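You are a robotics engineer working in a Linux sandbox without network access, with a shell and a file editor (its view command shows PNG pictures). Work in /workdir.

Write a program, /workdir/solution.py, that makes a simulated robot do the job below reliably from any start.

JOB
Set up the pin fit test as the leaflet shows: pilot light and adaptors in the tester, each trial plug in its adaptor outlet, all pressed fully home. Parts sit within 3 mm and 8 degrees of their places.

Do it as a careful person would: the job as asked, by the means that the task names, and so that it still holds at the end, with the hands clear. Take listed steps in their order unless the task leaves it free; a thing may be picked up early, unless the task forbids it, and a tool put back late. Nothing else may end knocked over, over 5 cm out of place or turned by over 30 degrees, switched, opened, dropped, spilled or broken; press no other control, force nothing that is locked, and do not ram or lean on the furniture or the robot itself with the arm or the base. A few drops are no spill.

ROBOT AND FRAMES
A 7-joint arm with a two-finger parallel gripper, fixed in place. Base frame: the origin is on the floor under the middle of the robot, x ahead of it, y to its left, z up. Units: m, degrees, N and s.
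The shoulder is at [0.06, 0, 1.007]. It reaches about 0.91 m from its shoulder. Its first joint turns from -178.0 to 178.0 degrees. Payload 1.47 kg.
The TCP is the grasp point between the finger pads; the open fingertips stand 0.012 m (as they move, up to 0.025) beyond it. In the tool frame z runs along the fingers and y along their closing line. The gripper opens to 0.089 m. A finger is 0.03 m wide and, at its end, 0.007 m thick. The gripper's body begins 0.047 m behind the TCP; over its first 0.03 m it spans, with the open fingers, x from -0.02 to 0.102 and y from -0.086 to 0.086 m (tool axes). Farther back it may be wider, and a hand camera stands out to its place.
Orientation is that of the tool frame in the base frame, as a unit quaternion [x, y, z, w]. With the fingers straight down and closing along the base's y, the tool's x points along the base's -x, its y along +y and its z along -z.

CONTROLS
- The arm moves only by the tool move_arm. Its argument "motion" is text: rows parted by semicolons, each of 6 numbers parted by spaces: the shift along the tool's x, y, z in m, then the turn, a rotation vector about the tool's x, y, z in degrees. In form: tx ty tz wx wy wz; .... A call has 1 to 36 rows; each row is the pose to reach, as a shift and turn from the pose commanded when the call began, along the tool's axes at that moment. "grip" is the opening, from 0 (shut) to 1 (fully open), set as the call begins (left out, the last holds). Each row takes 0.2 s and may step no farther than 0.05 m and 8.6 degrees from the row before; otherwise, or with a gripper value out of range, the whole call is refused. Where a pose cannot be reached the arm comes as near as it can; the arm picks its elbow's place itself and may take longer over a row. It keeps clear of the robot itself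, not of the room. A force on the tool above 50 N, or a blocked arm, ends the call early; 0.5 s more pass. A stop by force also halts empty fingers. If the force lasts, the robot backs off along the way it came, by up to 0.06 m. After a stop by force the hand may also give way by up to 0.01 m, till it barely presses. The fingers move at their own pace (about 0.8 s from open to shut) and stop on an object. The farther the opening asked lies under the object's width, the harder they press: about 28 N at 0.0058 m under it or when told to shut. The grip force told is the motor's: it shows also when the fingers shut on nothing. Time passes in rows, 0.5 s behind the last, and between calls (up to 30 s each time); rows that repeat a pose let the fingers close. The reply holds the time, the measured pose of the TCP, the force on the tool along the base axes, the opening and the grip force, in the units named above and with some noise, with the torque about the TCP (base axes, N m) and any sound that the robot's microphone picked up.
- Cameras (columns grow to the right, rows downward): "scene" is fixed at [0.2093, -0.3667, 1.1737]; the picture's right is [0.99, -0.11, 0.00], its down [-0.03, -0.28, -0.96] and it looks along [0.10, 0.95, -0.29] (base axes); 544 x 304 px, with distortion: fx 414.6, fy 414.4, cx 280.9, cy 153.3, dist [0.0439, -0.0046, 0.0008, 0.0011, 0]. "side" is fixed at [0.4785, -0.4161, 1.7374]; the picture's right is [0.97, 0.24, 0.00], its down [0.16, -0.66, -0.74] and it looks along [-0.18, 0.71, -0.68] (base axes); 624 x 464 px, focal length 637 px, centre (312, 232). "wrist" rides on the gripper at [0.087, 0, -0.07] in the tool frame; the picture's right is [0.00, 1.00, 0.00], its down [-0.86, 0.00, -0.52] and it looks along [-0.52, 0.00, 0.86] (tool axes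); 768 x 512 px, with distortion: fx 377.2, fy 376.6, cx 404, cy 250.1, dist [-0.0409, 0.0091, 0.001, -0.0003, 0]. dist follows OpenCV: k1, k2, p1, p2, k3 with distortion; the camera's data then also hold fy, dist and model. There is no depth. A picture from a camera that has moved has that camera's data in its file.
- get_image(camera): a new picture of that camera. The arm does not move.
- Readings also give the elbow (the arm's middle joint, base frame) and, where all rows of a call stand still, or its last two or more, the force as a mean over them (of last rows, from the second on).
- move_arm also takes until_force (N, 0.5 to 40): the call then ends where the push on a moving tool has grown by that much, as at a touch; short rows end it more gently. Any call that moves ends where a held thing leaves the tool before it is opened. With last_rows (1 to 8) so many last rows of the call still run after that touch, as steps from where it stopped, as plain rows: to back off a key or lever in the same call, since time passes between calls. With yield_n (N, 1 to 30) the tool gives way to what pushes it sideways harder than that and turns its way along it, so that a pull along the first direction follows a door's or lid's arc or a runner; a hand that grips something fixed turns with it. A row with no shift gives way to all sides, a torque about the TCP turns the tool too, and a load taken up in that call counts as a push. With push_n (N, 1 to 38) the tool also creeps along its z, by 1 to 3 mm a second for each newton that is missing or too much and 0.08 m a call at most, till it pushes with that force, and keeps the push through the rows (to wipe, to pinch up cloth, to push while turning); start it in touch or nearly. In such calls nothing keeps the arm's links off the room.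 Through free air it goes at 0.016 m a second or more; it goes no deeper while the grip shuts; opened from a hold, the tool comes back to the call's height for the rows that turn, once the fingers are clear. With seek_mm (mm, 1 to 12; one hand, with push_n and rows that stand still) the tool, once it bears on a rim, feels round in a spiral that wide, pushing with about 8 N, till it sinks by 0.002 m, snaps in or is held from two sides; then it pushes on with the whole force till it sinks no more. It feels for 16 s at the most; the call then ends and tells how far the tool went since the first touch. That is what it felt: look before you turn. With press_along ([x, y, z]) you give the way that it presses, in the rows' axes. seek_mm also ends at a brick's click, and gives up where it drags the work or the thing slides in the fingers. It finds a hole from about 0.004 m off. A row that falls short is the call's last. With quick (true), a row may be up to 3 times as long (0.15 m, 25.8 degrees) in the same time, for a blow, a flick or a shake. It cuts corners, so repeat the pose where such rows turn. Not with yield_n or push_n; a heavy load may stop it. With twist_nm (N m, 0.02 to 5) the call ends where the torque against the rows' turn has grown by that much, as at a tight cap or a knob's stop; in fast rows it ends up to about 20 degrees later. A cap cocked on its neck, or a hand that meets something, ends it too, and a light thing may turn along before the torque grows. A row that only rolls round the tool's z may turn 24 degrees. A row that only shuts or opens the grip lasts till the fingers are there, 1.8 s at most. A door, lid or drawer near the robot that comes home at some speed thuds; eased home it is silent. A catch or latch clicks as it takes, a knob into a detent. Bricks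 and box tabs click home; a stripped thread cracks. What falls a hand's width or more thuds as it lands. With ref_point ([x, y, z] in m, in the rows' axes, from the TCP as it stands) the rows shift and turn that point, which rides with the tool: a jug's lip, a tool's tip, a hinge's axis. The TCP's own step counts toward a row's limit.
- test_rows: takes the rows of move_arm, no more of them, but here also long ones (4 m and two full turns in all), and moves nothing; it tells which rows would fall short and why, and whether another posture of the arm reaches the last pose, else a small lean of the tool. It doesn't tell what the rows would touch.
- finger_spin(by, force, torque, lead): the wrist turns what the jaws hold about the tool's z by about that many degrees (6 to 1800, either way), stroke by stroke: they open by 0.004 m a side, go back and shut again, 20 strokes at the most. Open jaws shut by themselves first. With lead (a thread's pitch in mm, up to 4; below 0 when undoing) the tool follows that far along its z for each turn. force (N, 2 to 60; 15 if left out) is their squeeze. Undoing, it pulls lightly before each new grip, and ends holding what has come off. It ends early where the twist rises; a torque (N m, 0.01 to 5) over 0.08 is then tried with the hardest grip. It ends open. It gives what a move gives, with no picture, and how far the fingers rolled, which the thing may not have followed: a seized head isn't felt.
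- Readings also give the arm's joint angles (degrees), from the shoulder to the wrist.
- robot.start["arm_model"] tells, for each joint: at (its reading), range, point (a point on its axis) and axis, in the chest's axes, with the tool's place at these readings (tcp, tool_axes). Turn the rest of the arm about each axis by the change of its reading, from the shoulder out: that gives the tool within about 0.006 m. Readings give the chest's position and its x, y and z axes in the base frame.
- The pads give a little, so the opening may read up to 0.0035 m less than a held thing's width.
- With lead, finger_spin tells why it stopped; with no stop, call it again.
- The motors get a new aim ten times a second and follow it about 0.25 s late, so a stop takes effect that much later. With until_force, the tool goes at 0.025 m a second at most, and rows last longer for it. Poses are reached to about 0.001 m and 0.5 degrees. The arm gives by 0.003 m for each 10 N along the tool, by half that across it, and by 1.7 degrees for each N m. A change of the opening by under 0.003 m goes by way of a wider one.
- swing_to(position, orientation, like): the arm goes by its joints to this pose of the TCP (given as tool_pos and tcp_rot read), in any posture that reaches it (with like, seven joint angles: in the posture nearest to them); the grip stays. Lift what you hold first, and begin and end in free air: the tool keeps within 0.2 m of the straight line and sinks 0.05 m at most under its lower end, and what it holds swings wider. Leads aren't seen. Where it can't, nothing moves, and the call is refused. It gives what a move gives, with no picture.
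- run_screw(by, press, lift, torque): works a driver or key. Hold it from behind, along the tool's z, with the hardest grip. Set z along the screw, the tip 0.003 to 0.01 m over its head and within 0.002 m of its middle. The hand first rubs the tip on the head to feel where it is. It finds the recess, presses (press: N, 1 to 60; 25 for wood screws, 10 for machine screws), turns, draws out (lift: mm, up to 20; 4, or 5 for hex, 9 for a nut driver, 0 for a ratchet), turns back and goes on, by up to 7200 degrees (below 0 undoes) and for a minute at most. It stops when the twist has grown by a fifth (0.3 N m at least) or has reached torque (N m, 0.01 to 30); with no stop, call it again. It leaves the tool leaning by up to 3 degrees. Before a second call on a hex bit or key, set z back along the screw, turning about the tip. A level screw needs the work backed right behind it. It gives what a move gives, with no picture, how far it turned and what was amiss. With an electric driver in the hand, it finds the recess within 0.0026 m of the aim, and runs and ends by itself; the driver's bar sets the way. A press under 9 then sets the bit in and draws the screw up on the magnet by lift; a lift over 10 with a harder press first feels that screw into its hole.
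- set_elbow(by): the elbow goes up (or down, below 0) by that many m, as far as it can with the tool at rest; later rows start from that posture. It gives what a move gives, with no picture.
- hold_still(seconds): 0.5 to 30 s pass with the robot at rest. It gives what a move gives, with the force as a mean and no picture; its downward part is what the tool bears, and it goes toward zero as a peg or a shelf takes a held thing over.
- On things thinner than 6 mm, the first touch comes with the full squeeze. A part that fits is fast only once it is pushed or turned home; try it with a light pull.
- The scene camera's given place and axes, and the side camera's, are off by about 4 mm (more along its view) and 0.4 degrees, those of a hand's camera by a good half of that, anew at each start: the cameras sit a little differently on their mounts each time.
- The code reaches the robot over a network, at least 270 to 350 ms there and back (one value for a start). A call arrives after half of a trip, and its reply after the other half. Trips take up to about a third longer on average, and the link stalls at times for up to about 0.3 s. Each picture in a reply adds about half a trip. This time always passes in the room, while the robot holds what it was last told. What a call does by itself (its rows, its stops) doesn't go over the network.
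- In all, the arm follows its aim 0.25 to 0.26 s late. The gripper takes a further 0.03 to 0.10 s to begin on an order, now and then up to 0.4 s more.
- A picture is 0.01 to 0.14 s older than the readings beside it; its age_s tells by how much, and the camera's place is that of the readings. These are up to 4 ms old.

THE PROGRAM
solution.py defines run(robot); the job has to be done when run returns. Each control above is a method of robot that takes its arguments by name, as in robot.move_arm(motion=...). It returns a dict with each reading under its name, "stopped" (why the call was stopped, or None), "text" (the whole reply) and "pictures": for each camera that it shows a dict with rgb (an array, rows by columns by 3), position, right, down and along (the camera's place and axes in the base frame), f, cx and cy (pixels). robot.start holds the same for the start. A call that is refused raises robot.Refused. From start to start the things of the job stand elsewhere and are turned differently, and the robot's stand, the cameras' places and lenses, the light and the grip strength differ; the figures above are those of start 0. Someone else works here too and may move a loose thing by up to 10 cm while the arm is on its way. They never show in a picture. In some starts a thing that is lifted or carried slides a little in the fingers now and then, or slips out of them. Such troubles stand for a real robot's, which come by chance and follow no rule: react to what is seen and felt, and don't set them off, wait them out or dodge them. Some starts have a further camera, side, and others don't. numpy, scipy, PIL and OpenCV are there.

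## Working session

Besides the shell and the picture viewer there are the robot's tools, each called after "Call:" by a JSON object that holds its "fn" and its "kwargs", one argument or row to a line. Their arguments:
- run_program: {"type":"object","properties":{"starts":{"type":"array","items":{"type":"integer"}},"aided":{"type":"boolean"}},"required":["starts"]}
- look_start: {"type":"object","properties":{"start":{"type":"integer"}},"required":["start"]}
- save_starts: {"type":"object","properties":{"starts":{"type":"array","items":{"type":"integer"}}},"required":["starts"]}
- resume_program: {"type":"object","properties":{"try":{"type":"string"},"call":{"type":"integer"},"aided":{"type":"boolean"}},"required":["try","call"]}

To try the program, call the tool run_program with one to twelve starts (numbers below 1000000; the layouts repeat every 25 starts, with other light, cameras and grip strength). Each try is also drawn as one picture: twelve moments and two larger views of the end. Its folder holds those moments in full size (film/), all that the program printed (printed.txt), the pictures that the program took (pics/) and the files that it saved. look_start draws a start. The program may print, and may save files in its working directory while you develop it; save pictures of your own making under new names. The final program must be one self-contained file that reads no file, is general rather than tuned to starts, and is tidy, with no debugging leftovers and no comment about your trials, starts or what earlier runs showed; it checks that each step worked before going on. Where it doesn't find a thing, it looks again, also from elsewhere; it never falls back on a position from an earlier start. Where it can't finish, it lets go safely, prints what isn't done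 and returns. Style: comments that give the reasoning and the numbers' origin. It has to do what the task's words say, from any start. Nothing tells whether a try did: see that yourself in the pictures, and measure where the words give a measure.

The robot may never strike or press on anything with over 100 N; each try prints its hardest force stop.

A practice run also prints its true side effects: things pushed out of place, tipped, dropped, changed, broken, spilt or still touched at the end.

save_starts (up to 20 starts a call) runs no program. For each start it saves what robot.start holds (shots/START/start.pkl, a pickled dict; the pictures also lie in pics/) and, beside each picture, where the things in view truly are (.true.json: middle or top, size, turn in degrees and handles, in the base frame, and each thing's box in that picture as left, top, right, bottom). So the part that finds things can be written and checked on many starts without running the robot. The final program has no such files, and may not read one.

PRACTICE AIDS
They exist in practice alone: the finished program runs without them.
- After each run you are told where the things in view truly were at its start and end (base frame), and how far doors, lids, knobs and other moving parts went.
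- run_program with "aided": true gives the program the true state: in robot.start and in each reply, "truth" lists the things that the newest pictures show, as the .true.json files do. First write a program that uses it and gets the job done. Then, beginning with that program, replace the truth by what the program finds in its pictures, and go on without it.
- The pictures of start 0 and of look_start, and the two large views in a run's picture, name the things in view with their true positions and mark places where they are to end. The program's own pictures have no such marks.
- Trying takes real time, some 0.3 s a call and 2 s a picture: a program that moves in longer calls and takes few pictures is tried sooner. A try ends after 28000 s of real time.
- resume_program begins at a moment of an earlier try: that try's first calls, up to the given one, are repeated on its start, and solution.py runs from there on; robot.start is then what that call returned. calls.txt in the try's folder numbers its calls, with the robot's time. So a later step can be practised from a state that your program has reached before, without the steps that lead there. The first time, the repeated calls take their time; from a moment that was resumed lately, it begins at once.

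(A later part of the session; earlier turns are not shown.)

View /workdir/v/a.jpg

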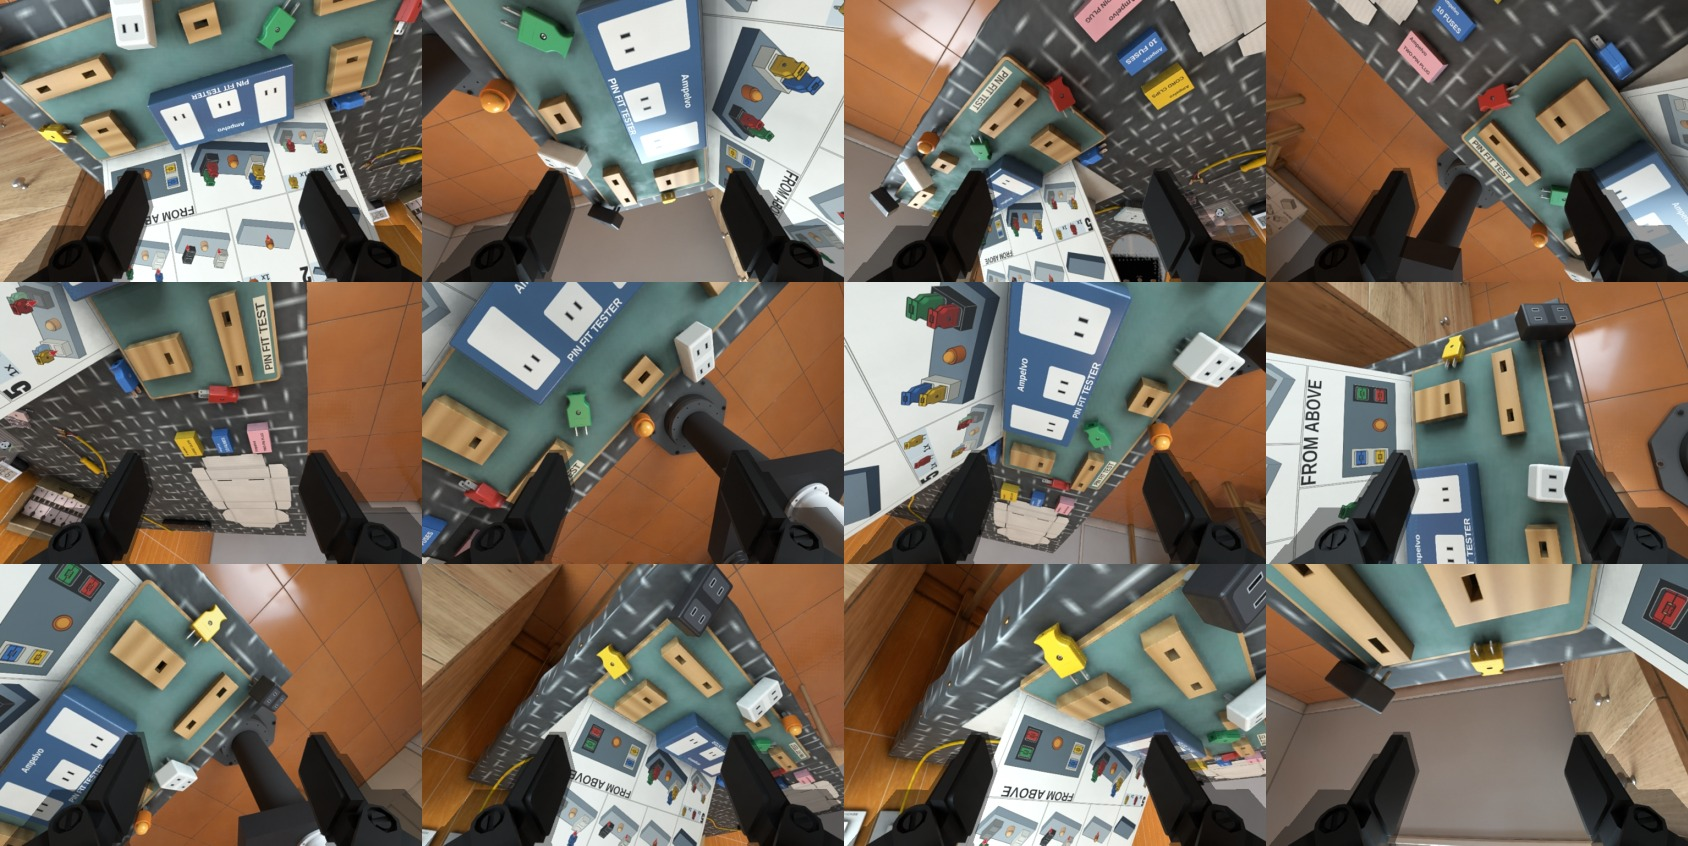

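```bash
cd /workdir; ls; wc -l src/*.py dev/*.py; cat src/10_geometry.py src/20_kinematics.py src/25_kit.py
```

```text
dev
pics
runs
shots
solution.py
src
start0
v
  142 src/10_geometry.py
   81 src/20_kinematics.py
   49 src/25_kit.py
   49 src/30_view.py
  102 src/40_arm.py
  118 src/50_tester.py
   62 src/70_eye.py
   46 dev/base.py
   15 dev/cal0.py
   47 dev/cal1.py
   42 dev/collect.py
   26 dev/lib.py
   17 dev/mont.py
  796 total
import itertools

import cv2
import numpy as np
from scipy import ndimage
from scipy.spatial import ConvexHull
from scipy.spatial.transform import Rotation

MM = 0.001
UP = np.array([0.0, 0.0, 1.0])


# ---------------------------------------------------------------- geometry
# A pose is a 4 x 4 matrix. Most helpers also take stacks of them.

def unit(v):
    v = np.asarray(v, float)
    return v / np.maximum(np.linalg.norm(v, axis=-1, keepdims=True), 1e-12)


def pose(rot=np.eye(3), at=(0.0, 0.0, 0.0)):
    rot, at = np.asarray(rot, float), np.asarray(at, float)
    out = np.zeros(np.broadcast_shapes(rot.shape[:-2], at.shape[:-1]) + (4, 4))
    out[..., :3, :3], out[..., :3, 3], out[..., 3, 3] = rot, at, 1.0
    return out


def inverse(frame):
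    rot = np.swapaxes(frame[..., :3, :3], -1, -2)
    return pose(rot, -(rot @ frame[..., :3, 3:])[..., 0])


def carry(frame, points):
    """Points (n x 3) given in a frame, as seen from outside it."""
    return np.asarray(points, float) @ np.swapaxes(frame[..., :3, :3], -1, -2) + (
        frame[..., None, :3, 3] if np.ndim(points) > 1 else frame[..., :3, 3])


def shifted(frame, by):
    return pose(frame[..., :3, :3], frame[..., :3, 3] + by)


def spin(vector):
    """Rotation matrices of rotation vectors in radians."""
    vector = np.asarray(vector, float)
    flat = Rotation.from_rotvec(vector.reshape(-1, 3)).as_matrix()
    return flat.reshape(vector.shape[:-1] + (3, 3))


def spin_vector(rot):
    flat = Rotation.from_matrix(rot.reshape(-1, 3, 3)).as_rotvec()
    return flat.reshape(rot.shape[:-2] + (3,))


def about(axis, degrees):
    return spin(np.radians(degrees)[..., None] * np.eye(3)["xyz".index(axis)])


def angle_between(a, b):
    return np.degrees(np.arccos(np.clip(np.sum(unit(a) * unit(b), -1), -1, 1)))


def turn_between(a, b):
    trace = np.sum(a[..., :3, :3] * b[..., :3, :3], (-1, -2))
    return np.degrees(np.arccos(np.clip((trace - 1) / 2, -1, 1)))


def distance(a, b):
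    return np.linalg.norm(a[..., :3, 3] - b[..., :3, 3], axis=-1)


def nudged(frame, step):
    """A frame shifted by step[:3] and turned by step[3:] along its own axes."""
    return frame @ pose(spin(step[..., 3:]), step[..., :3])


class Boxes:
    """A set of oriented boxes: all solids are made of these for collision tests."""

    def __init__(self, frames=np.zeros((0, 4, 4)), halves=np.zeros((0, 3))):
        self.frames, self.halves = frames, halves

    @staticmethod
    def spanning(*ranges):
        """Boxes from (x0, x1, y0, y1, z0, z1) in mm."""
        ends = np.array(ranges, float).reshape(-1, 3, 2) * MM
        return Boxes(pose(at=ends.mean(2)), np.abs(ends[..., 1] - ends[..., 0]) / 2)

    def __add__(self, other):
        return Boxes(np.concatenate([self.frames, other.frames]),
                     np.concatenate([self.halves, other.halves]))

    def at(self, frame):
        return Boxes(frame @ self.frames, self.halves)

    def corners(self):
        signs = np.array(list(itertools.product((-1, 1), repeat=3)))
        return carry(self.frames, signs * self.halves[:, None]).reshape(-1, 3)

    def gap_to_points(self, points):
        """Distance of each point to the nearest box, below zero inside one."""
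        points = np.asarray(points, float)
        gap = np.full(points.shape[:-1], np.inf)
        for frame, half in zip(self.frames, self.halves):
            out = np.abs((points - frame[:3, 3]) @ frame[:3, :3]) - half
            gap = np.minimum(gap, np.linalg.norm(np.maximum(out, 0), axis=-1) + np.minimum(out.max(-1), 0))
        return gap

    def hide(self, eye, points):
        """Whether a box stands between the eye and each point."""
        hidden = np.zeros(points.shape[:-1], bool)
        for frame, half in zip(self.frames, self.halves):
            start, ray = (eye - frame[:3, 3]) @ frame[:3, :3], (points - eye) @ frame[:3, :3]
            ray = np.where(np.abs(ray) < 1e-9, 1e-9, ray)
            a, b = (-half - start) / ray, (half - start) / ray
            enter, leave = np.minimum(a, b).max(-1), np.maximum(a, b).min(-1)
            hidden |= (enter < leave) & (enter < 1) & (leave > 0)
        return hidden

    def clearance(self, frames, others, enough=0.03):
        """For these boxes put at each of the frames: the least gap to the others, up to `enough`.

        The gap of two boxes is the widest one along their 15 separating axes."""
        frames = frames.reshape(-1, 4, 4)
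        least = np.full(len(frames), enough)
        mine = frames[:, None] @ self.frames
        for frame, half in zip(others.frames, others.halves):
            rot = frame[:3, :3].T @ mine[..., :3, :3]
            at = (mine[..., :3, 3] - frame[:3, 3]) @ frame[:3, :3]
            gap = (np.abs(at) - half - (np.abs(rot) * self.halves[:, None]).sum(-1)).max(-1)
            i, k = np.nonzero(gap < least[:, None])
            if len(i):
                own = np.swapaxes(rot[i, k], 1, 2)
                crossed = np.cross(np.eye(3)[None, :, None], own[:, None]).reshape(-1, 9, 3)
                axes = unit(np.concatenate([own, crossed], 1))
                apart = (np.abs(axes @ at[i, k][..., None])[..., 0] - np.abs(axes) @ half
                         - (np.abs(axes @ rot[i, k]) * self.halves[k][:, None]).sum(-1))
                apart[np.abs(axes).sum(-1) < 0.5] = -np.inf
                np.minimum.at(least, i, np.maximum(gap[i, k], apart.max(1)))
        return least


# ---------------------------------------------------------------- the arm's joints

class Kinematics:
    """Forward and inverse kinematics from robot.start["arm_model"], for many poses at once."""

    SWIVELS = (0, 25, -25, 50, -50)  # joint 3: the elbow stays up, and leans only where that helps
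    LIMIT_MARGIN = 7                 # degrees kept from each joint's end
    LEAST_BEND = 36                  # joint 4: the arm is straight at 23; at 36 some 4 mm of reach are left

    def __init__(self, start):
        model = start["arm_model"]
        chest = pose(np.array(start["chest axes"]).T, start["chest position"])
        self.zero, self.range = np.array(model["at"]), np.array(model["range"])
        self.points = carry(chest, model["point"])
        self.axes = unit(np.array(model["axis"]) @ chest[:3, :3].T)
        self.tool = chest @ pose(Rotation.from_matrix(np.array(model["tool_axes"]).T).as_matrix(), model["tcp"])
        self.shoulder = self.points[0]

    def chain(self, joints):
        """Tool poses, and a point on and the direction of each joint's axis."""
        frame, points, axes = pose(at=np.zeros((len(joints), 3))), [], []
        for point, axis, angle in zip(self.points, self.axes, np.radians(joints - self.zero).T):
            points.append(frame[:, :3, :3] @ point + frame[:, :3, 3])
            axes.append(frame[:, :3, :3] @ axis)
            rot = spin(angle[:, None] * axis)
            frame = frame @ pose(rot, point - rot @ point)
        return frame @ self.tool, np.stack(points, 1), np.stack(axes, 1)

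    def follow(self, targets, joints, rounds=12):
        """Joints near the given ones, joint 3 kept, that reach the targets, and whether they do."""
        joints, free = np.array(joints, float), [0, 1, 3, 4, 5, 6]
        busy = np.arange(len(joints))
        for _ in range(rounds):
            tool, points, axes = self.chain(joints[busy])
            # A radian is weighed as 0.3 m, about the lever of the wrist.
            error = np.c_[targets[busy, :3, 3] - tool[:, :3, 3],
                          0.3 * spin_vector(targets[busy, :3, :3] @ np.swapaxes(tool[:, :3, :3], 1, 2))]
            lever = np.concatenate([np.cross(axes, tool[:, None, :3, 3] - points), 0.3 * axes], 2)[:, free]
            step = np.linalg.solve(lever @ np.swapaxes(lever, 1, 2) + 1e-4 * np.eye(6), lever @ error[..., None])[..., 0]
            step *= np.minimum(1, 0.6 / np.maximum(np.abs(step).max(1, keepdims=True), 1e-9))
            joints[np.ix_(busy, free)] += np.degrees(step)
            busy = busy[np.linalg.norm(error, axis=1) > 0.7 * MM]
            if not len(busy):
                break
        reached = np.ones(len(joints), bool)
        reached[busy] = False
        return joints, reached

    def strain(self, joints):
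        """How awkward postures are: 0 is at ease, infinite is not allowed."""
        margin = np.minimum(joints - self.range[:, 0], self.range[:, 1] - joints).min(1)
        bend = joints[:, 3]
        cost = (np.abs(joints[:, 2]) / 100 + np.maximum(0, 20 - margin) / 20 + np.maximum(0, 50 - bend) / 20
                + np.maximum(0, bend - 145) / 20          # folded up, the hand comes near the arm's foot
                + np.maximum(0, 25 - np.abs(joints[:, 5])) / 20  # joints 5 and 7 line up at 0
                + np.maximum(0, np.abs(joints[:, 4]) - 70) / 60)
        allowed = (margin > self.LIMIT_MARGIN) & (bend > self.LEAST_BEND) & (bend < 162) & (np.abs(joints[:, 4]) < 125)
        return np.where(allowed, cost, np.inf)

    def solve(self, targets):
        """The easiest posture for each target and its strain."""
        targets = targets.reshape(-1, 4, 4)
        best, least = np.zeros((len(targets), 7)), np.full(len(targets), np.inf)
        wrist = targets[:, :3, 3] - 0.25 * targets[:, :3, 2] - self.shoulder
        heading = np.degrees(np.arctan2(wrist[:, 1], wrist[:, 0]))
        for swivel in self.SWIVELS:
            todo = np.nonzero((least > abs(swivel) / 100 + 0.3) & (np.linalg.norm(wrist, axis=1) < 0.75))[0]
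            if not len(todo):
                break
            seed = np.tile([0.0, 20, swivel, 90, 0, 70, 0], (len(todo), 1))
            seed[:, 0] = heading[todo] - 0.6 * swivel
            roll = np.swapaxes(self.chain(seed)[0][:, :3, :3], 1, 2) @ targets[todo, :3, :3]
            seed[:, 6] = np.degrees(np.arctan2(roll[:, 1, 0] - roll[:, 0, 1], roll[:, 0, 0] + roll[:, 1, 1]))
            joints, reached = self.follow(targets[todo], seed, 20)
            joints = (joints + 180) % 360 - 180
            cost = np.where(reached, self.strain(joints), np.inf)
            better = cost < least[todo]
            best[todo[better]], least[todo[better]] = joints[better], cost[better]
        return best, least


# ---------------------------------------------------------------- the hand and the kit, in mm

FULL_GAP = 88.9 * MM


def fingertip(gap):
    """How far the fingertips stand beyond the TCP: they swing on 55 mm links, from 12 mm (open) to 25 mm."""
    lean = 35.5 * MM - (FULL_GAP - gap) / 2
    return np.sqrt((55 * MM) ** 2 - lean ** 2) - 30 * MM


def mirrored(*ranges):
    return [(x0, x1, side * y0, side * y1, z0, z1) for x0, x1, y0, y1, z0, z1 in ranges for side in (-1, 1)]


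def fingers(gap, closing_to=None):
    """The fingers in the tool's frame; with `closing_to`, all that they sweep on the way to that gap."""
    inner, outer = (closing_to or gap) / 2 / MM, gap / 2 / MM
    tip, back = fingertip(closing_to or gap) / MM, fingertip(gap) / MM
    return Boxes.spanning(*mirrored((-15, 15, inner, outer + 8.5, back - 42, tip),         # pad
                                    (-11, 11, inner + 7, outer + 15, back - 45, tip - 12),  # its back plate
                                    (-20, 20, inner + 1, outer + 20, -60, tip - 39)))       # its joint


def palm(gap):
    """The rest of the hand: outer links, body, wrist, and the camera on its stalk."""
    half, tip = gap / 2 / MM, fingertip(gap) / MM
    return Boxes.spanning(*mirrored((-10, 10, half + 10, half + 31, -60, tip - 47),
                                    (-10, 10, half + 10, min(half + 50, 87), -95, tip - 57)),
                          (-24, 24, -53, 53, -77, -47), (-39, 39, -53, 53, -150, -77), (-46, 46, -46, 46, -300, -150),
                          (68, 108, -17, 17, -105, -61), (30, 90, -7, 7, -133, -90))


# The kit's frame: origin in the middle of the tester's top, x to the right as one reads the
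# leaflet, y towards the leaflet, z up. Tester, rests and leaflet stand on or against the work board.
TABLE_Z, BOARD_Z, REST_Z = -48.3, -36.3, -18.3
RESTS = [(-214, -166, -41, 35), (166, 214, -41, 35), (-247, -137, -119, -91), (128, 238, -119, -91), (-20, 20, -137, -103)]
REST_HOLES = [(-190, -20), (190, -20), (-225, -105), (-160, -105), (150, -105), (215, -105), (0, -120)]
PLATES = [(-87, -45, -37, 35), (-21, 21, -37, 1), (45, 87, -37, 35)]  # white, on the tester's top
OUTLET_Y, OUTLET_STEP, PIN_HALF_SPAN = -18, 66, 6.35
GROUND = Boxes.spanning((-1500, 1500, -260, 900, -200, TABLE_Z), (-260, 260, -155, 55, -60, BOARD_Z),
                        (-100, 100, -48, 48, -40, 0), *[(*rest, -40, REST_Z) for rest in RESTS])
LEAFLET = Boxes.spanning((-168, 255, -4, 308, -6, 1)).at(pose(about("x", 60), np.array([0, 52, TABLE_Z]) * MM))
# The hand stays in front of the leaflet's back and near the board: what stands farther off isn't known.
FENCE = Boxes.spanning((500, 900, -260, 900, -200, 500), (-1500, 900, 290, 900, -200, 500))
# Until the parts are found, any of them may stand anywhere, 70 mm tall at the most.
ANY_PARTS = Boxes.spanning((-1500, 1500, -260, 900, -200, BOARD_Z + 70))
```

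```bash
cd /workdir; cat src/30_view.py src/40_arm.py src/70_eye.py dev/collect.py dev/lib.py
```

```text
# ---------------------------------------------------------------- pictures

def camera_frame(picture):
    axes = np.c_[picture["right"], picture["down"], picture["along"]]
    return pose(Rotation.from_matrix(axes).as_matrix(), picture["position"])


def sample(image, pixels):
    """The image's values at pixel places of any shape; zero outside it."""
    flat = np.ascontiguousarray(pixels, np.float32).reshape(-1, 2)
    count, width = len(flat), 1024  # remap takes no side over 32767
    flat = np.concatenate([flat, np.zeros((width - count % width, 2), np.float32)]).reshape(-1, width, 2)
    values = cv2.remap(image, flat, None, cv2.INTER_LINEAR)
    return values.reshape((-1,) + image.shape[2:])[:count].reshape(pixels.shape[:-1] + image.shape[2:])


class View:
    """One picture and its camera. `slip` is the frame in which the camera truly sits, in its given frame."""

    def __init__(self, picture, tool=None, gap=None):
        self.rgb = np.asarray(picture["rgb"], np.float32)
        self.given, self.tool, self.gap = camera_frame(picture), tool, gap
        self.focal = np.array([picture["f"], picture.get("fy", picture["f"])])
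        self.centre = np.array([picture["cx"], picture["cy"]])
        self.lens = np.asarray(picture.get("dist", np.zeros(5)), float)
        self.clear = np.ones(self.rgb.shape[:2], np.float32)  # 0 where the fingers are in the way
        self.maps = {}
        self.mount(np.eye(4))

    def mount(self, slip):
        self.frame = self.given @ slip
        self.eye = self.frame[:3, 3]

    def project(self, points):
        local = (points - self.eye) @ self.frame[:3, :3]
        depth = np.maximum(local[..., 2], 1e-3)
        # Far outside the picture the lens formula folds back, so the rays are cut off there.
        x, y = np.clip(local[..., 0] / depth, -1.6, 1.6), np.clip(local[..., 1] / depth, -1.6, 1.6)
        k1, k2, p1, p2, k3 = self.lens
        r2 = x * x + y * y
        gain = 1 + r2 * (k1 + r2 * (k2 + r2 * k3))
        bent = np.stack([x * gain + 2 * p1 * x * y + p2 * (r2 + 2 * x * x),
                         y * gain + p1 * (r2 + 2 * y * y) + 2 * p2 * x * y], -1)
        return bent * self.focal + self.centre

    def sees(self, pixels):
        return sample(self.clear, pixels) > 0.99


# ---------------------------------------------------------------- moving

class Trouble(Exception):
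    """A step did not work out; the caller looks again and plans anew."""


class Arm:
    """Sends the moves and keeps track of the commanded pose."""

    def __init__(self, robot):
        self.robot, self.kin = robot, Kinematics(robot.start)
        self.read(robot.start)
        self.aim, self.heard = self.tool, ""

    def read(self, reply):
        self.reply = reply
        self.tool = pose(Rotation.from_quat(reply["tcp_rot"]).as_matrix(), reply["tool_pos"])
        self.joints, self.gap = np.array(reply["joint angles"]), reply["finger_gap"]
        self.force = np.array(reply.get("mean force", reply["force"]))

    def rows(self, steps, **options):
        """One call of move_arm; steps are (shift, turn in radians) from the commanded pose."""
        text = "; ".join(" ".join(f"{x:.5f}" for x in np.r_[step[:3], np.degrees(step[3:])]) for step in steps)
        self.read(self.robot.move_arm(motion=text, **options))
        self.heard += str(self.reply.get("heard", ""))
        early = bool(self.reply["stopped"]) or "out of reach" in self.reply["text"]
        # A call that ended early, or that moved by force, leaves the command about where the tool is.
        self.aim = self.tool if early or "push_n" in options or "yield_n" in options else nudged(self.aim, steps[-1])
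        return not early

    def line(self, target, stride=0.03, **options):
        """Go straight to a pose; tells whether the move ran to its end."""
        change = inverse(self.aim) @ target
        whole = np.r_[change[:3, 3], spin_vector(change[:3, :3])]
        count = int(np.clip(np.ceil(max(np.linalg.norm(whole[:3]) / stride, np.linalg.norm(whole[3:]) / 0.12)), 1, 36))
        return self.rows([whole * (i + 1) / count for i in range(count)], **options)

    def wait(self, count=2, **options):
        return self.rows([np.zeros(6)] * count, **options)

    def open_to(self, gap):
        self.wait(1, grip=float(np.clip(gap / FULL_GAP, 0, 1)))

    def settle(self, target, within=0.5 * MM, **options):
        """The joints stick, and leave the tool up to 3 mm off: add what is missing till it is there."""
        for _ in range(6):
            if distance(self.tool, target) < within and turn_between(self.tool, target) < 0.4:
                break
            if not self.line(self.aim @ inverse(self.tool) @ target, **options):
                return False
        return True

    def room(self, joints, hand, obstacles):
        """For postures: how near the hand, or the forearm (65 mm round its axis), comes to the obstacles."""
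        tool, points, _ = self.kin.chain(joints)
        forearm = points[:, 3, None] + np.linspace(0, 1, 6)[:, None] * (points[:, 5] - points[:, 3])[:, None]
        return np.minimum(hand.clearance(tool, obstacles), obstacles.gap_to_points(forearm).min(1) - 0.065)

    def route(self, goal, hand, obstacles):
        """Postures to pass on the way to the goal: none if the joints can go straight, else raised ones."""
        ends = self.room(np.array([self.joints, goal]), hand, obstacles)
        share = np.linspace(0, 1, 13)[:, None]
        for lift, bend in ((0, 0), (7, 0), (14, 0), (22, 0), (22, 15), (32, 15), (45, 25)):
            raised = np.array([0, -lift, 0, bend, 0, lift - bend, 0])
            for shares in ([()] if lift == 0 else [(0.5,), (0.0, 1.0)]):
                stops = [self.joints] + [self.joints + s * (goal - self.joints) + raised for s in shares] + [goal]
                path = np.concatenate([a + share * (b - a) for a, b in zip(stops, stops[1:])])
                fine = np.concatenate([np.linspace(a, b, int(np.abs(b - a).max() // 2) + 2) for a, b in zip(path, path[1:])])
                # Near either end the way may be as tight as that end is; elsewhere 20 mm are kept.
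                tool = self.kin.chain(fine)[0]
                need = np.minimum(0.02, np.minimum(ends[0] + 0.2 * distance(tool, tool[0]),
                                                   ends[1] + 0.2 * distance(tool, tool[-1])) - 4 * MM)
                inside = (fine > self.kin.range[:, 0]).all() and (fine < self.kin.range[:, 1]).all()
                if inside and (self.room(fine, hand, obstacles) > need).all():
                    return stops[1:]
        return None

    def travel(self, target, goal, hand, obstacles):
        """Go through free air to a pose, in the given posture."""
        stops = self.route(goal, hand, obstacles)
        if stops is None:
            raise Trouble("no free way for the arm")
        for stop in stops:
            start = self.joints
            # Short legs keep each swing well inside the bounds under which it is refused.
            tool = self.kin.chain(np.linspace(start, stop, 9))[0][:, :3, 3]
            bow = np.linalg.norm(tool - np.linspace(tool[0], tool[-1], 9), axis=1).max()
            for joints in np.linspace(start, stop, int(np.sqrt(bow / 0.045)) + 2)[1:]:
                last = stop is stops[-1] and np.allclose(joints, goal)
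                self.swing(target if last else self.kin.chain(joints[None])[0][0], joints)

    def swing(self, target, joints):
        try:
            self.read(self.robot.swing_to(position=target[:3, 3].tolist(), like=joints.tolist(),
                                          orientation=Rotation.from_matrix(target[:3, :3]).as_quat().tolist()))
        except self.robot.Refused as refusal:
            raise Trouble(f"swing refused: {refusal}") from refusal
        self.aim = self.tool if self.reply["stopped"] else target
        if self.reply["stopped"]:
            raise Trouble(f"swing stopped: {self.reply['stopped']}")


# ---------------------------------------------------------------- looking

DOWNWARD = np.diag([-1.0, 1.0, -1.0])


def leaning(leans, headings, rolls):
    """Tool orientations: pointing down, rolled about its z, then leant towards each heading."""
    tips = [(0, 0)] + [(lean, heading) for lean in leans for heading in headings]
    return np.array([about("z", heading) @ about("y", -lean) @ about("z", roll) @ DOWNWARD
                     for lean, heading in tips for roll in rolls])


def bearing(heading, rise):
    return about("z", heading) @ about("y", -rise) @ [1.0, 0.0, 0.0]


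class Eye:
    """The hand's camera: where to put it, and pictures with its seat on the hand corrected."""

    TURNS = leaning((15, 30, 45), range(0, 360, 30), range(0, 360, 30))
    # Things are looked at 12 degrees off the picture's middle, where the fingers never cover them.
    RAY = np.array([-np.sin(np.radians(19)), 0, np.cos(np.radians(19))])

    def __init__(self, arm):
        self.arm, self.slip = arm, np.eye(4)
        self.seat = inverse(arm.tool) @ camera_frame(arm.robot.start["pictures"]["wrist"])

    def view_of(self, picture, gap):
        # The tool's pose is taken from the picture's own data, which have more digits than the readings.
        view = View(picture, camera_frame(picture) @ inverse(self.seat), gap)
        view.mount(self.slip)
        hand = fingers(gap) + Boxes(palm(gap).frames[:4], palm(gap).halves[:4])
        for corners in view.project(hand.at(view.tool).corners()).reshape(-1, 8, 2):
            cv2.fillConvexPoly(view.clear, cv2.convexHull(np.round(corners).astype(np.int32)), 0)
        return view

    def snap(self):
        # The arm creeps on for some tenths of a second, and a picture is older than its readings.
        self.arm.wait(1)
        return self.view_of(self.arm.robot.get_image(camera="wrist")["pictures"]["wrist"], self.arm.gap)

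    def look(self, target, span, dislike, obstacles, hiders):
        """Take a picture of a point from `span` away; dislike(directions from the point) rates the choices."""
        towards = -self.TURNS @ self.RAY
        eyes = target + span * towards
        tools = pose(self.TURNS, eyes - self.TURNS @ self.seat[:3, 3])
        hand = fingers(self.arm.gap) + palm(self.arm.gap)
        cost = dislike(towards) + 3 * hiders.hide(target, eyes)
        free = np.nonzero(hand.clearance(tools, obstacles) > 0.012)[0]
        free = free[np.argsort(cost[free])[:160]]
        joints, strain = self.arm.kin.solve(tools[free])
        cost = cost[free] + 0.6 * strain + np.abs(joints - self.arm.joints).max(1) / 250
        for i in np.argsort(cost)[:6]:
            if np.isfinite(cost[i]) and self.arm.room(joints[i:i + 1], hand, obstacles)[0] > 0.012:
                try:
                    self.arm.travel(tools[free[i]], joints[i], hand, obstacles)
                    return self.snap()
                except Trouble as trouble:
                    print(f"trying another viewpoint: {trouble}")
        return None


import pickle, time
SURVEY=[((0,-18),-90,55,0.24),((0,-18),180,55,0.24),((-280,-70),-135,55,0.28),((-280,-70),90,75,0.28),((-230,-80),-30,55,0.28),
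        ((0,-120),90,70,0.26),((0,-18),0,55,0.24),((210,-80),-150,55,0.28),((250,-70),100,70,0.28),((250,-70),-45,55,0.28)]
def run(robot):
    arm=Arm(robot); eye=Eye(arm); log=[]; last={}
    gi=robot.get_image
    def get_image(**k):
        r=gi(**k); last['r']=r; return r
    robot.get_image=get_image
    truth={t['name']:t for t in robot.start['truth']}
    def keep(tag,v):
        if v is None: print('no view',tag); return
        r=last['r']; truth.update({t['name']:t for t in r['truth']})
        log.append(dict(tag=tag,pic=r['pictures']['wrist'],gap=v.gap,truth=r['truth'],q=arm.joints,time=arm.reply['time']))
    t0=time.time()
    score,kit=max((spot_tester(View(p)) for p in robot.start['pictures'].values()),key=lambda f:f[0])
    views=[]
    for k,(xy,h,e,span) in enumerate(SURVEY):
        obs=(GROUND+LEAFLET+FENCE+ANY_PARTS).at(kit)
        wish=kit[:3,:3]@bearing(h,e)
        v=eye.look(carry(kit,np.r_[xy,-20]*MM),span if k else 0.3,lambda d:angle_between(d,wish)/12,obs,LEAFLET.at(kit)); keep('survey',v)
        if v is None: continue
        views.append(v)
        if k==0:
            score,kit=spot_tester(v); kit,_,n=fit_tester([v],kit,eye.slip,free_camera=False)
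    kit,eye.slip,n=fit_tester(views,kit,eye.slip)
    print('kit',kit[:3,3].round(4),n,'seat',(eye.seat@eye.slip)[:3,3].round(4),'%.0f'%(time.time()-t0))
    obs=(GROUND+LEAFLET+FENCE+ANY_PARTS).at(kit)
    names=[n for n in truth if any(k in n for k in ('trial','adaptor','pilot'))]
    for n in sorted(names,key=lambda n:-carry(inverse(kit),truth[n]['centre'])[0]):
        got=[]
        for k in range(3):
            c=np.array(truth[n]['centre'])
            def dislike(d):
                rise=np.degrees(np.arcsin(d[:,2])); cost=np.abs(rise-(32 if 'pilot' in n else 45))/12
                for g in got: cost=cost+np.maximum(0,80-angle_between(d,g))/15
                return cost
            v=eye.look(c,0.19,dislike,obs,(GROUND+LEAFLET).at(kit)); keep(n,v)
            if v is not None: got.append(unit(v.eye-c))
    for l in log: l['pic']['rgb']=cv2.imencode('.png',l['pic']['rgb'])[1]
    pickle.dump(dict(log=log,kit=kit,slip=eye.slip,seat=eye.seat,start={k:v for k,v in robot.start.items() if k!='pictures'}),open('log.pkl','wb'))
    print('real %.0f'%(time.time()-t0))
import glob,pickle,time,sys,json,os
for f in sorted(glob.glob('/workdir/src/*.py')): exec(compile(open(f).read(),f,'exec'))
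sys.path.insert(0,'/workdir/dev')
from mont import mont,crop
np.set_printoptions(suppress=True,precision=4,linewidth=170)
def rect(v,B,z,x0,x1,y0,y1,s):
    X,Y=np.meshgrid(np.arange(x0,x1,s),np.arange(y1,y0,-s))
    P=np.stack([X,Y,np.full_like(X,z)],-1)*MM@B[:3,:3].T+B[:3,3]
    uv=v.project(P).astype(np.float32)
    return np.clip(cv2.remap(v.rgb,uv[...,0],uv[...,1],cv2.INTER_CUBIC),0,255).astype(np.uint8)
def grid(im,x0,x1,y0,y1,s,step=10,lab=20):
    im=im.copy()
    for x in np.arange(np.ceil(x0/step)*step,x1,step):
        for y in np.arange(np.ceil(y0/step)*step,y1,step):
            cv2.circle(im,(int(round((x-x0)/s)),int(round((y1-y)/s))),1,(255,0,255),-1)
    for x in np.arange(np.ceil(x0/lab)*lab,x1,lab): cv2.putText(im,'%d'%x,(int((x-x0)/s)-10,12),0,0.4,(255,255,0),1)
    for y in np.arange(np.ceil(y0/lab)*lab,y1,lab): cv2.putText(im,'%d'%y,(0,int((y1-y)/s)+4),0,0.4,(255,255,0),1)
    return im
def load(path):
    D=pickle.load(open(path,'rb'))
    class Fake: pass
    e=Eye.__new__(Eye); e.seat=D['seat']; e.slip=D['slip']
    for l in D['log']:
        l['pic']['rgb']=cv2.imdecode(l['pic']['rgb'],1); l['view']=e.view_of(l['pic'],l['gap'])
    D['eye']=e
    return D
```

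```bash
cd /workdir; cat src/50_tester.py; ls runs; cat shots/0/pics/*scene*.true.json | head -120
```

```text
# ---------------------------------------------------------------- finding the tester

def plane_picture(view, frame, xs, ys):
    """The view as it falls on the xy plane of a frame, and where that is seen."""
    grid = np.stack([*np.meshgrid(xs, ys), np.zeros((len(ys), len(xs)))], -1)
    pixels = view.project(grid @ frame[:3, :3].T + frame[:3, 3])
    return sample(view.rgb, pixels), view.sees(pixels)


def spot_tester(view):
    """Match the tester's top (white plates on blue) at a table's height, at every turn: (score, rough frame)."""
    cell, height = 5 * MM, 0.8
    xs, ys = np.arange(-0.9, 1.0, cell), np.arange(-1.0, 1.0, cell)
    rgb, seen = plane_picture(view, pose(at=(0, 0, height)), xs, ys)
    red, green, blue = np.moveaxis(rgb, -1, 0)
    level = rgb.sum(-1) + 30
    is_blue = np.clip(((blue - red) / level - 0.06) / 0.08, 0, 1) * np.clip((blue - green) / level / 0.04, 0, 1) * seen
    is_white = np.clip(1.5 - np.ptp(rgb, axis=-1) / level / 0.08, 0, 1) * np.clip(level / 150 - 1, 0, 1) * seen
    image = (is_blue - is_white).astype(np.float32)
    # Only the few places where much blue and white lie together are tried.
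    lure = cv2.blur(is_blue, (25, 25)) * np.sqrt(np.abs(cv2.blur(is_white, (13, 13))))
    padded, span = np.pad(image, 40), np.arange(-23, 24) * cell / MM
    best = (0.0, None)
    for _ in range(4):
        row, column = np.unravel_index(lure.argmax(), lure.shape)
        lure[max(row - 14, 0):row + 15, max(column - 14, 0):column + 15] = 0
        # The tester faces the robot, give or take a quarter turn.
        facing = np.degrees(np.arctan2(ys[row], xs[column])) - 90
        for yaw in facing + np.arange(-85, 86, 5):
            turned = np.stack(np.meshgrid(span, span), -1) @ about("z", yaw)[:2, :2]
            x, y = turned[..., 0], turned[..., 1]
            plates = np.any([(x > x0) & (x < x1) & (y > y0) & (y < y1) for x0, x1, y0, y1 in PLATES], 0)
            body = (np.abs(x) < 100) & (np.abs(y) < 48) & ~plates
            pattern = (body / body.sum() - plates / plates.sum()).astype(np.float32) / 2
            score = cv2.matchTemplate(padded[row:row + 81, column:column + 81], pattern, cv2.TM_CCORR)
            down, right = np.unravel_index(score.argmax(), score.shape)
            if score[down, right] > best[0]:
                place = (xs[column] + (right - 17) * cell, ys[row] + (down - 17) * cell, height)
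                best = (float(score[down, right]), pose(about("z", yaw), place))
    return best


def outline(rectangles, z, spacing, corner):
    """Points along rectangles (mm), clear of their round corners, and the outward direction at each."""
    points, outward = [], []
    for x0, x1, y0, y1 in rectangles:
        for x in np.linspace(x0 + corner, x1 - corner, max(1, round((x1 - x0) / spacing))):
            points += [(x, y0, z), (x, y1, z)]
            outward += [(0, -1, 0), (0, 1, 0)]
        for y in np.linspace(y0 + corner, y1 - corner, max(1, round((y1 - y0) / spacing))):
            points += [(x0, y, z), (x1, y, z)]
            outward += [(-1, 0, 0), (1, 0, 0)]
    return np.array(points) * MM, np.array(outward, float)


def across(view, points, tangents, outward):
    """Pixels of points on an edge, and the edge's outward normal in the picture."""
    pixels = view.project(points)
    along = unit(view.project(points + 1e-4 * tangents) - pixels)
    normal = np.stack([-along[..., 1], along[..., 0]], -1)
    side = np.sum((view.project(points + 1e-4 * outward) - pixels) * normal, -1, keepdims=True)
    return pixels, np.where(side < 0, -normal, normal)


def peak(strength, places):
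    """Place and height of each row's highest value, between the samples by a parabola."""
    k = strength[..., 1:-1].argmax(-1)[..., None] + 1
    a, b, c = (np.take_along_axis(strength, k + i, -1)[..., 0] for i in (-1, 0, 1))
    shift = np.clip(0.5 * (a - c) / np.minimum(a - 2 * b + c, -1e-9), -1, 1)
    return places[k[..., 0]] + shift * (places[1] - places[0]), b


PLATE_EDGES = outline(PLATES, 0, 4, 5)


def plate_edges(view, kit, reach, hiders):
    """Where the plates' edges are found in a view: (which were, their pixels, their normals)."""
    points, outward = carry(kit, PLATE_EDGES[0]), PLATE_EDGES[1] @ kit[:3, :3].T
    pixels, normal = across(view, points, np.cross(outward, UP), outward)
    places = np.arange(-reach - 1, reach + 1.1, 0.5)
    profile = sample(view.rgb, pixels[:, None] + places[:, None] * normal[:, None])[..., 0]
    offset, fall = peak(-2 * ndimage.gaussian_filter1d(profile, 1.5, order=1), places)
    found = pixels + offset[:, None] * normal
    inside, outside = sample(view.rgb, found - 2.5 * normal), sample(view.rgb, found + 2.5 * normal)
    good = ((fall > 10) & (outside[:, 2] > 1.1 * outside[:, 0]) & (inside[:, 0] > 0.7 * inside[:, 2])
            & view.sees(found - 4 * normal) & view.sees(found + 4 * normal) & ~hiders.hide(view.eye, points))
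    return good, found, normal


def fit_tester(views, kit, slip, reaches=(14, 8, 4, 2, 2), free_camera=True, hiders=Boxes()):
    """Fit the kit's frame, and with it the camera's seat on the hand, to the plates' edges.

    Returns both and the count of edge points that fit within a pixel."""
    # Priors: the kit stands level; the camera is off by some 3 mm and 0.3 degrees.
    stiff = np.r_[1, 1, 1, 1e4, 1e4, 1, [100 if free_camera else 1e6] * 3, [60 if free_camera else 1e6] * 3]
    start, state, fitting = slip, np.zeros(12), 0

    def misses(state, marks):
        frame, out = nudged(kit, state[:6]), []
        for view, (good, found, normal) in zip(views, marks):
            view.mount(nudged(start, state[6:]))
            out.append(np.sum((view.project(carry(frame, PLATE_EDGES[0])) - found) * normal, 1)[good])
        return np.concatenate(out)

    for reach in reaches:
        for view in views:
            view.mount(nudged(start, state[6:]))
        marks = [plate_edges(view, nudged(kit, state[:6]), reach, hiders) for view in views]
        for _ in range(3):
            miss = misses(state, marks)
            slope = np.stack([(misses(state + 1e-5 * step, marks) - miss) / 1e-5 for step in np.eye(12)], 1)
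            weight = 1 / (1 + (miss / (0.2 * reach)) ** 2)
            state = state - np.linalg.solve(slope.T @ (weight[:, None] * slope) + np.diag(stiff ** 2),
                                            slope.T @ (weight * miss) + stiff ** 2 * state)
        fitting = int(np.sum(np.abs(misses(state, marks)) < 1))
    return nudged(kit, state[:6]), nudged(start, state[6:]), fitting


003_start1
004_start0
005_start0
006_start0
007_start0
008_start3
{"time_s": 0.0, "things": [{"name": "orange pilot light", "centre": [0.22, 0.508, 0.786], "size": [0.028, 0.028, 0.049], "yaw": -49.0, "tilt": 0, "foot_top_z": [0.762, 0.811], "box": [239, 193, 251, 214]}, {"name": "white twin adaptor", "centre": [0.123, 0.74, 0.772], "size": [0.036, 0.066, 0.042], "yaw": 104.0, "tilt": 30, "foot_top_z": [0.737, 0.807], "box": [194, 162, 220, 182]}, {"name": "black twin adaptor", "centre": [0.545, 0.406, 0.772], "size": [0.036, 0.066, 0.042], "yaw": -121.0, "tilt": 32, "foot_top_z": [0.737, 0.808], "box": [384, 203, 418, 236]}, {"name": "blue trial plug", "centre": [0.223, 0.59, 0.77], "size": [0.028, 0.016, 0.058], "yaw": -172.0, "tilt": 90, "foot_top_z": [0.762, 0.778], "box": [240, 188, 252, 200]}, {"name": "green trial plug", "centre": [0.407, 0.294, 0.779], "size": [0.028, 0.016, 0.058], "yaw": -16.0, "tilt": 0, "foot_top_z": [0.75, 0.808], "box": [342, 232, 357, 263]}, {"name": "yellow trial plug", "centre": [0.419, 0.431, 0.77], "size": [0.028, 0.016, 0.058], "yaw": -58.0, "tilt": 90, "foot_top_z": [0.762, 0.778], "box": [325, 214, 348, 225]}, {"name": "red trial plug", "centre": [0.16, 0.542, 0.779], "size": [0.028, 0.016, 0.058], "yaw": -83.0, "tilt": 0, "foot_top_z": [0.75, 0.808], "box": [215, 188, 224, 214]}, {"name": "pin fit test work board", "centre": [0.318, 0.545, 0.765], "size":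 [0.52, 0.21, 0.03], "yaw": -45.0, "tilt": 0, "foot_top_z": [0.75, 0.78], "box": [183, 171, 400, 263]}, {"name": "pin fit tester", "centre": [0.352, 0.579, 0.78], "size": [0.2, 0.096, 0.036], "yaw": -45.0, "tilt": 0, "foot_top_z": [0.762, 0.798], "box": [256, 172, 342, 214]}]}
```

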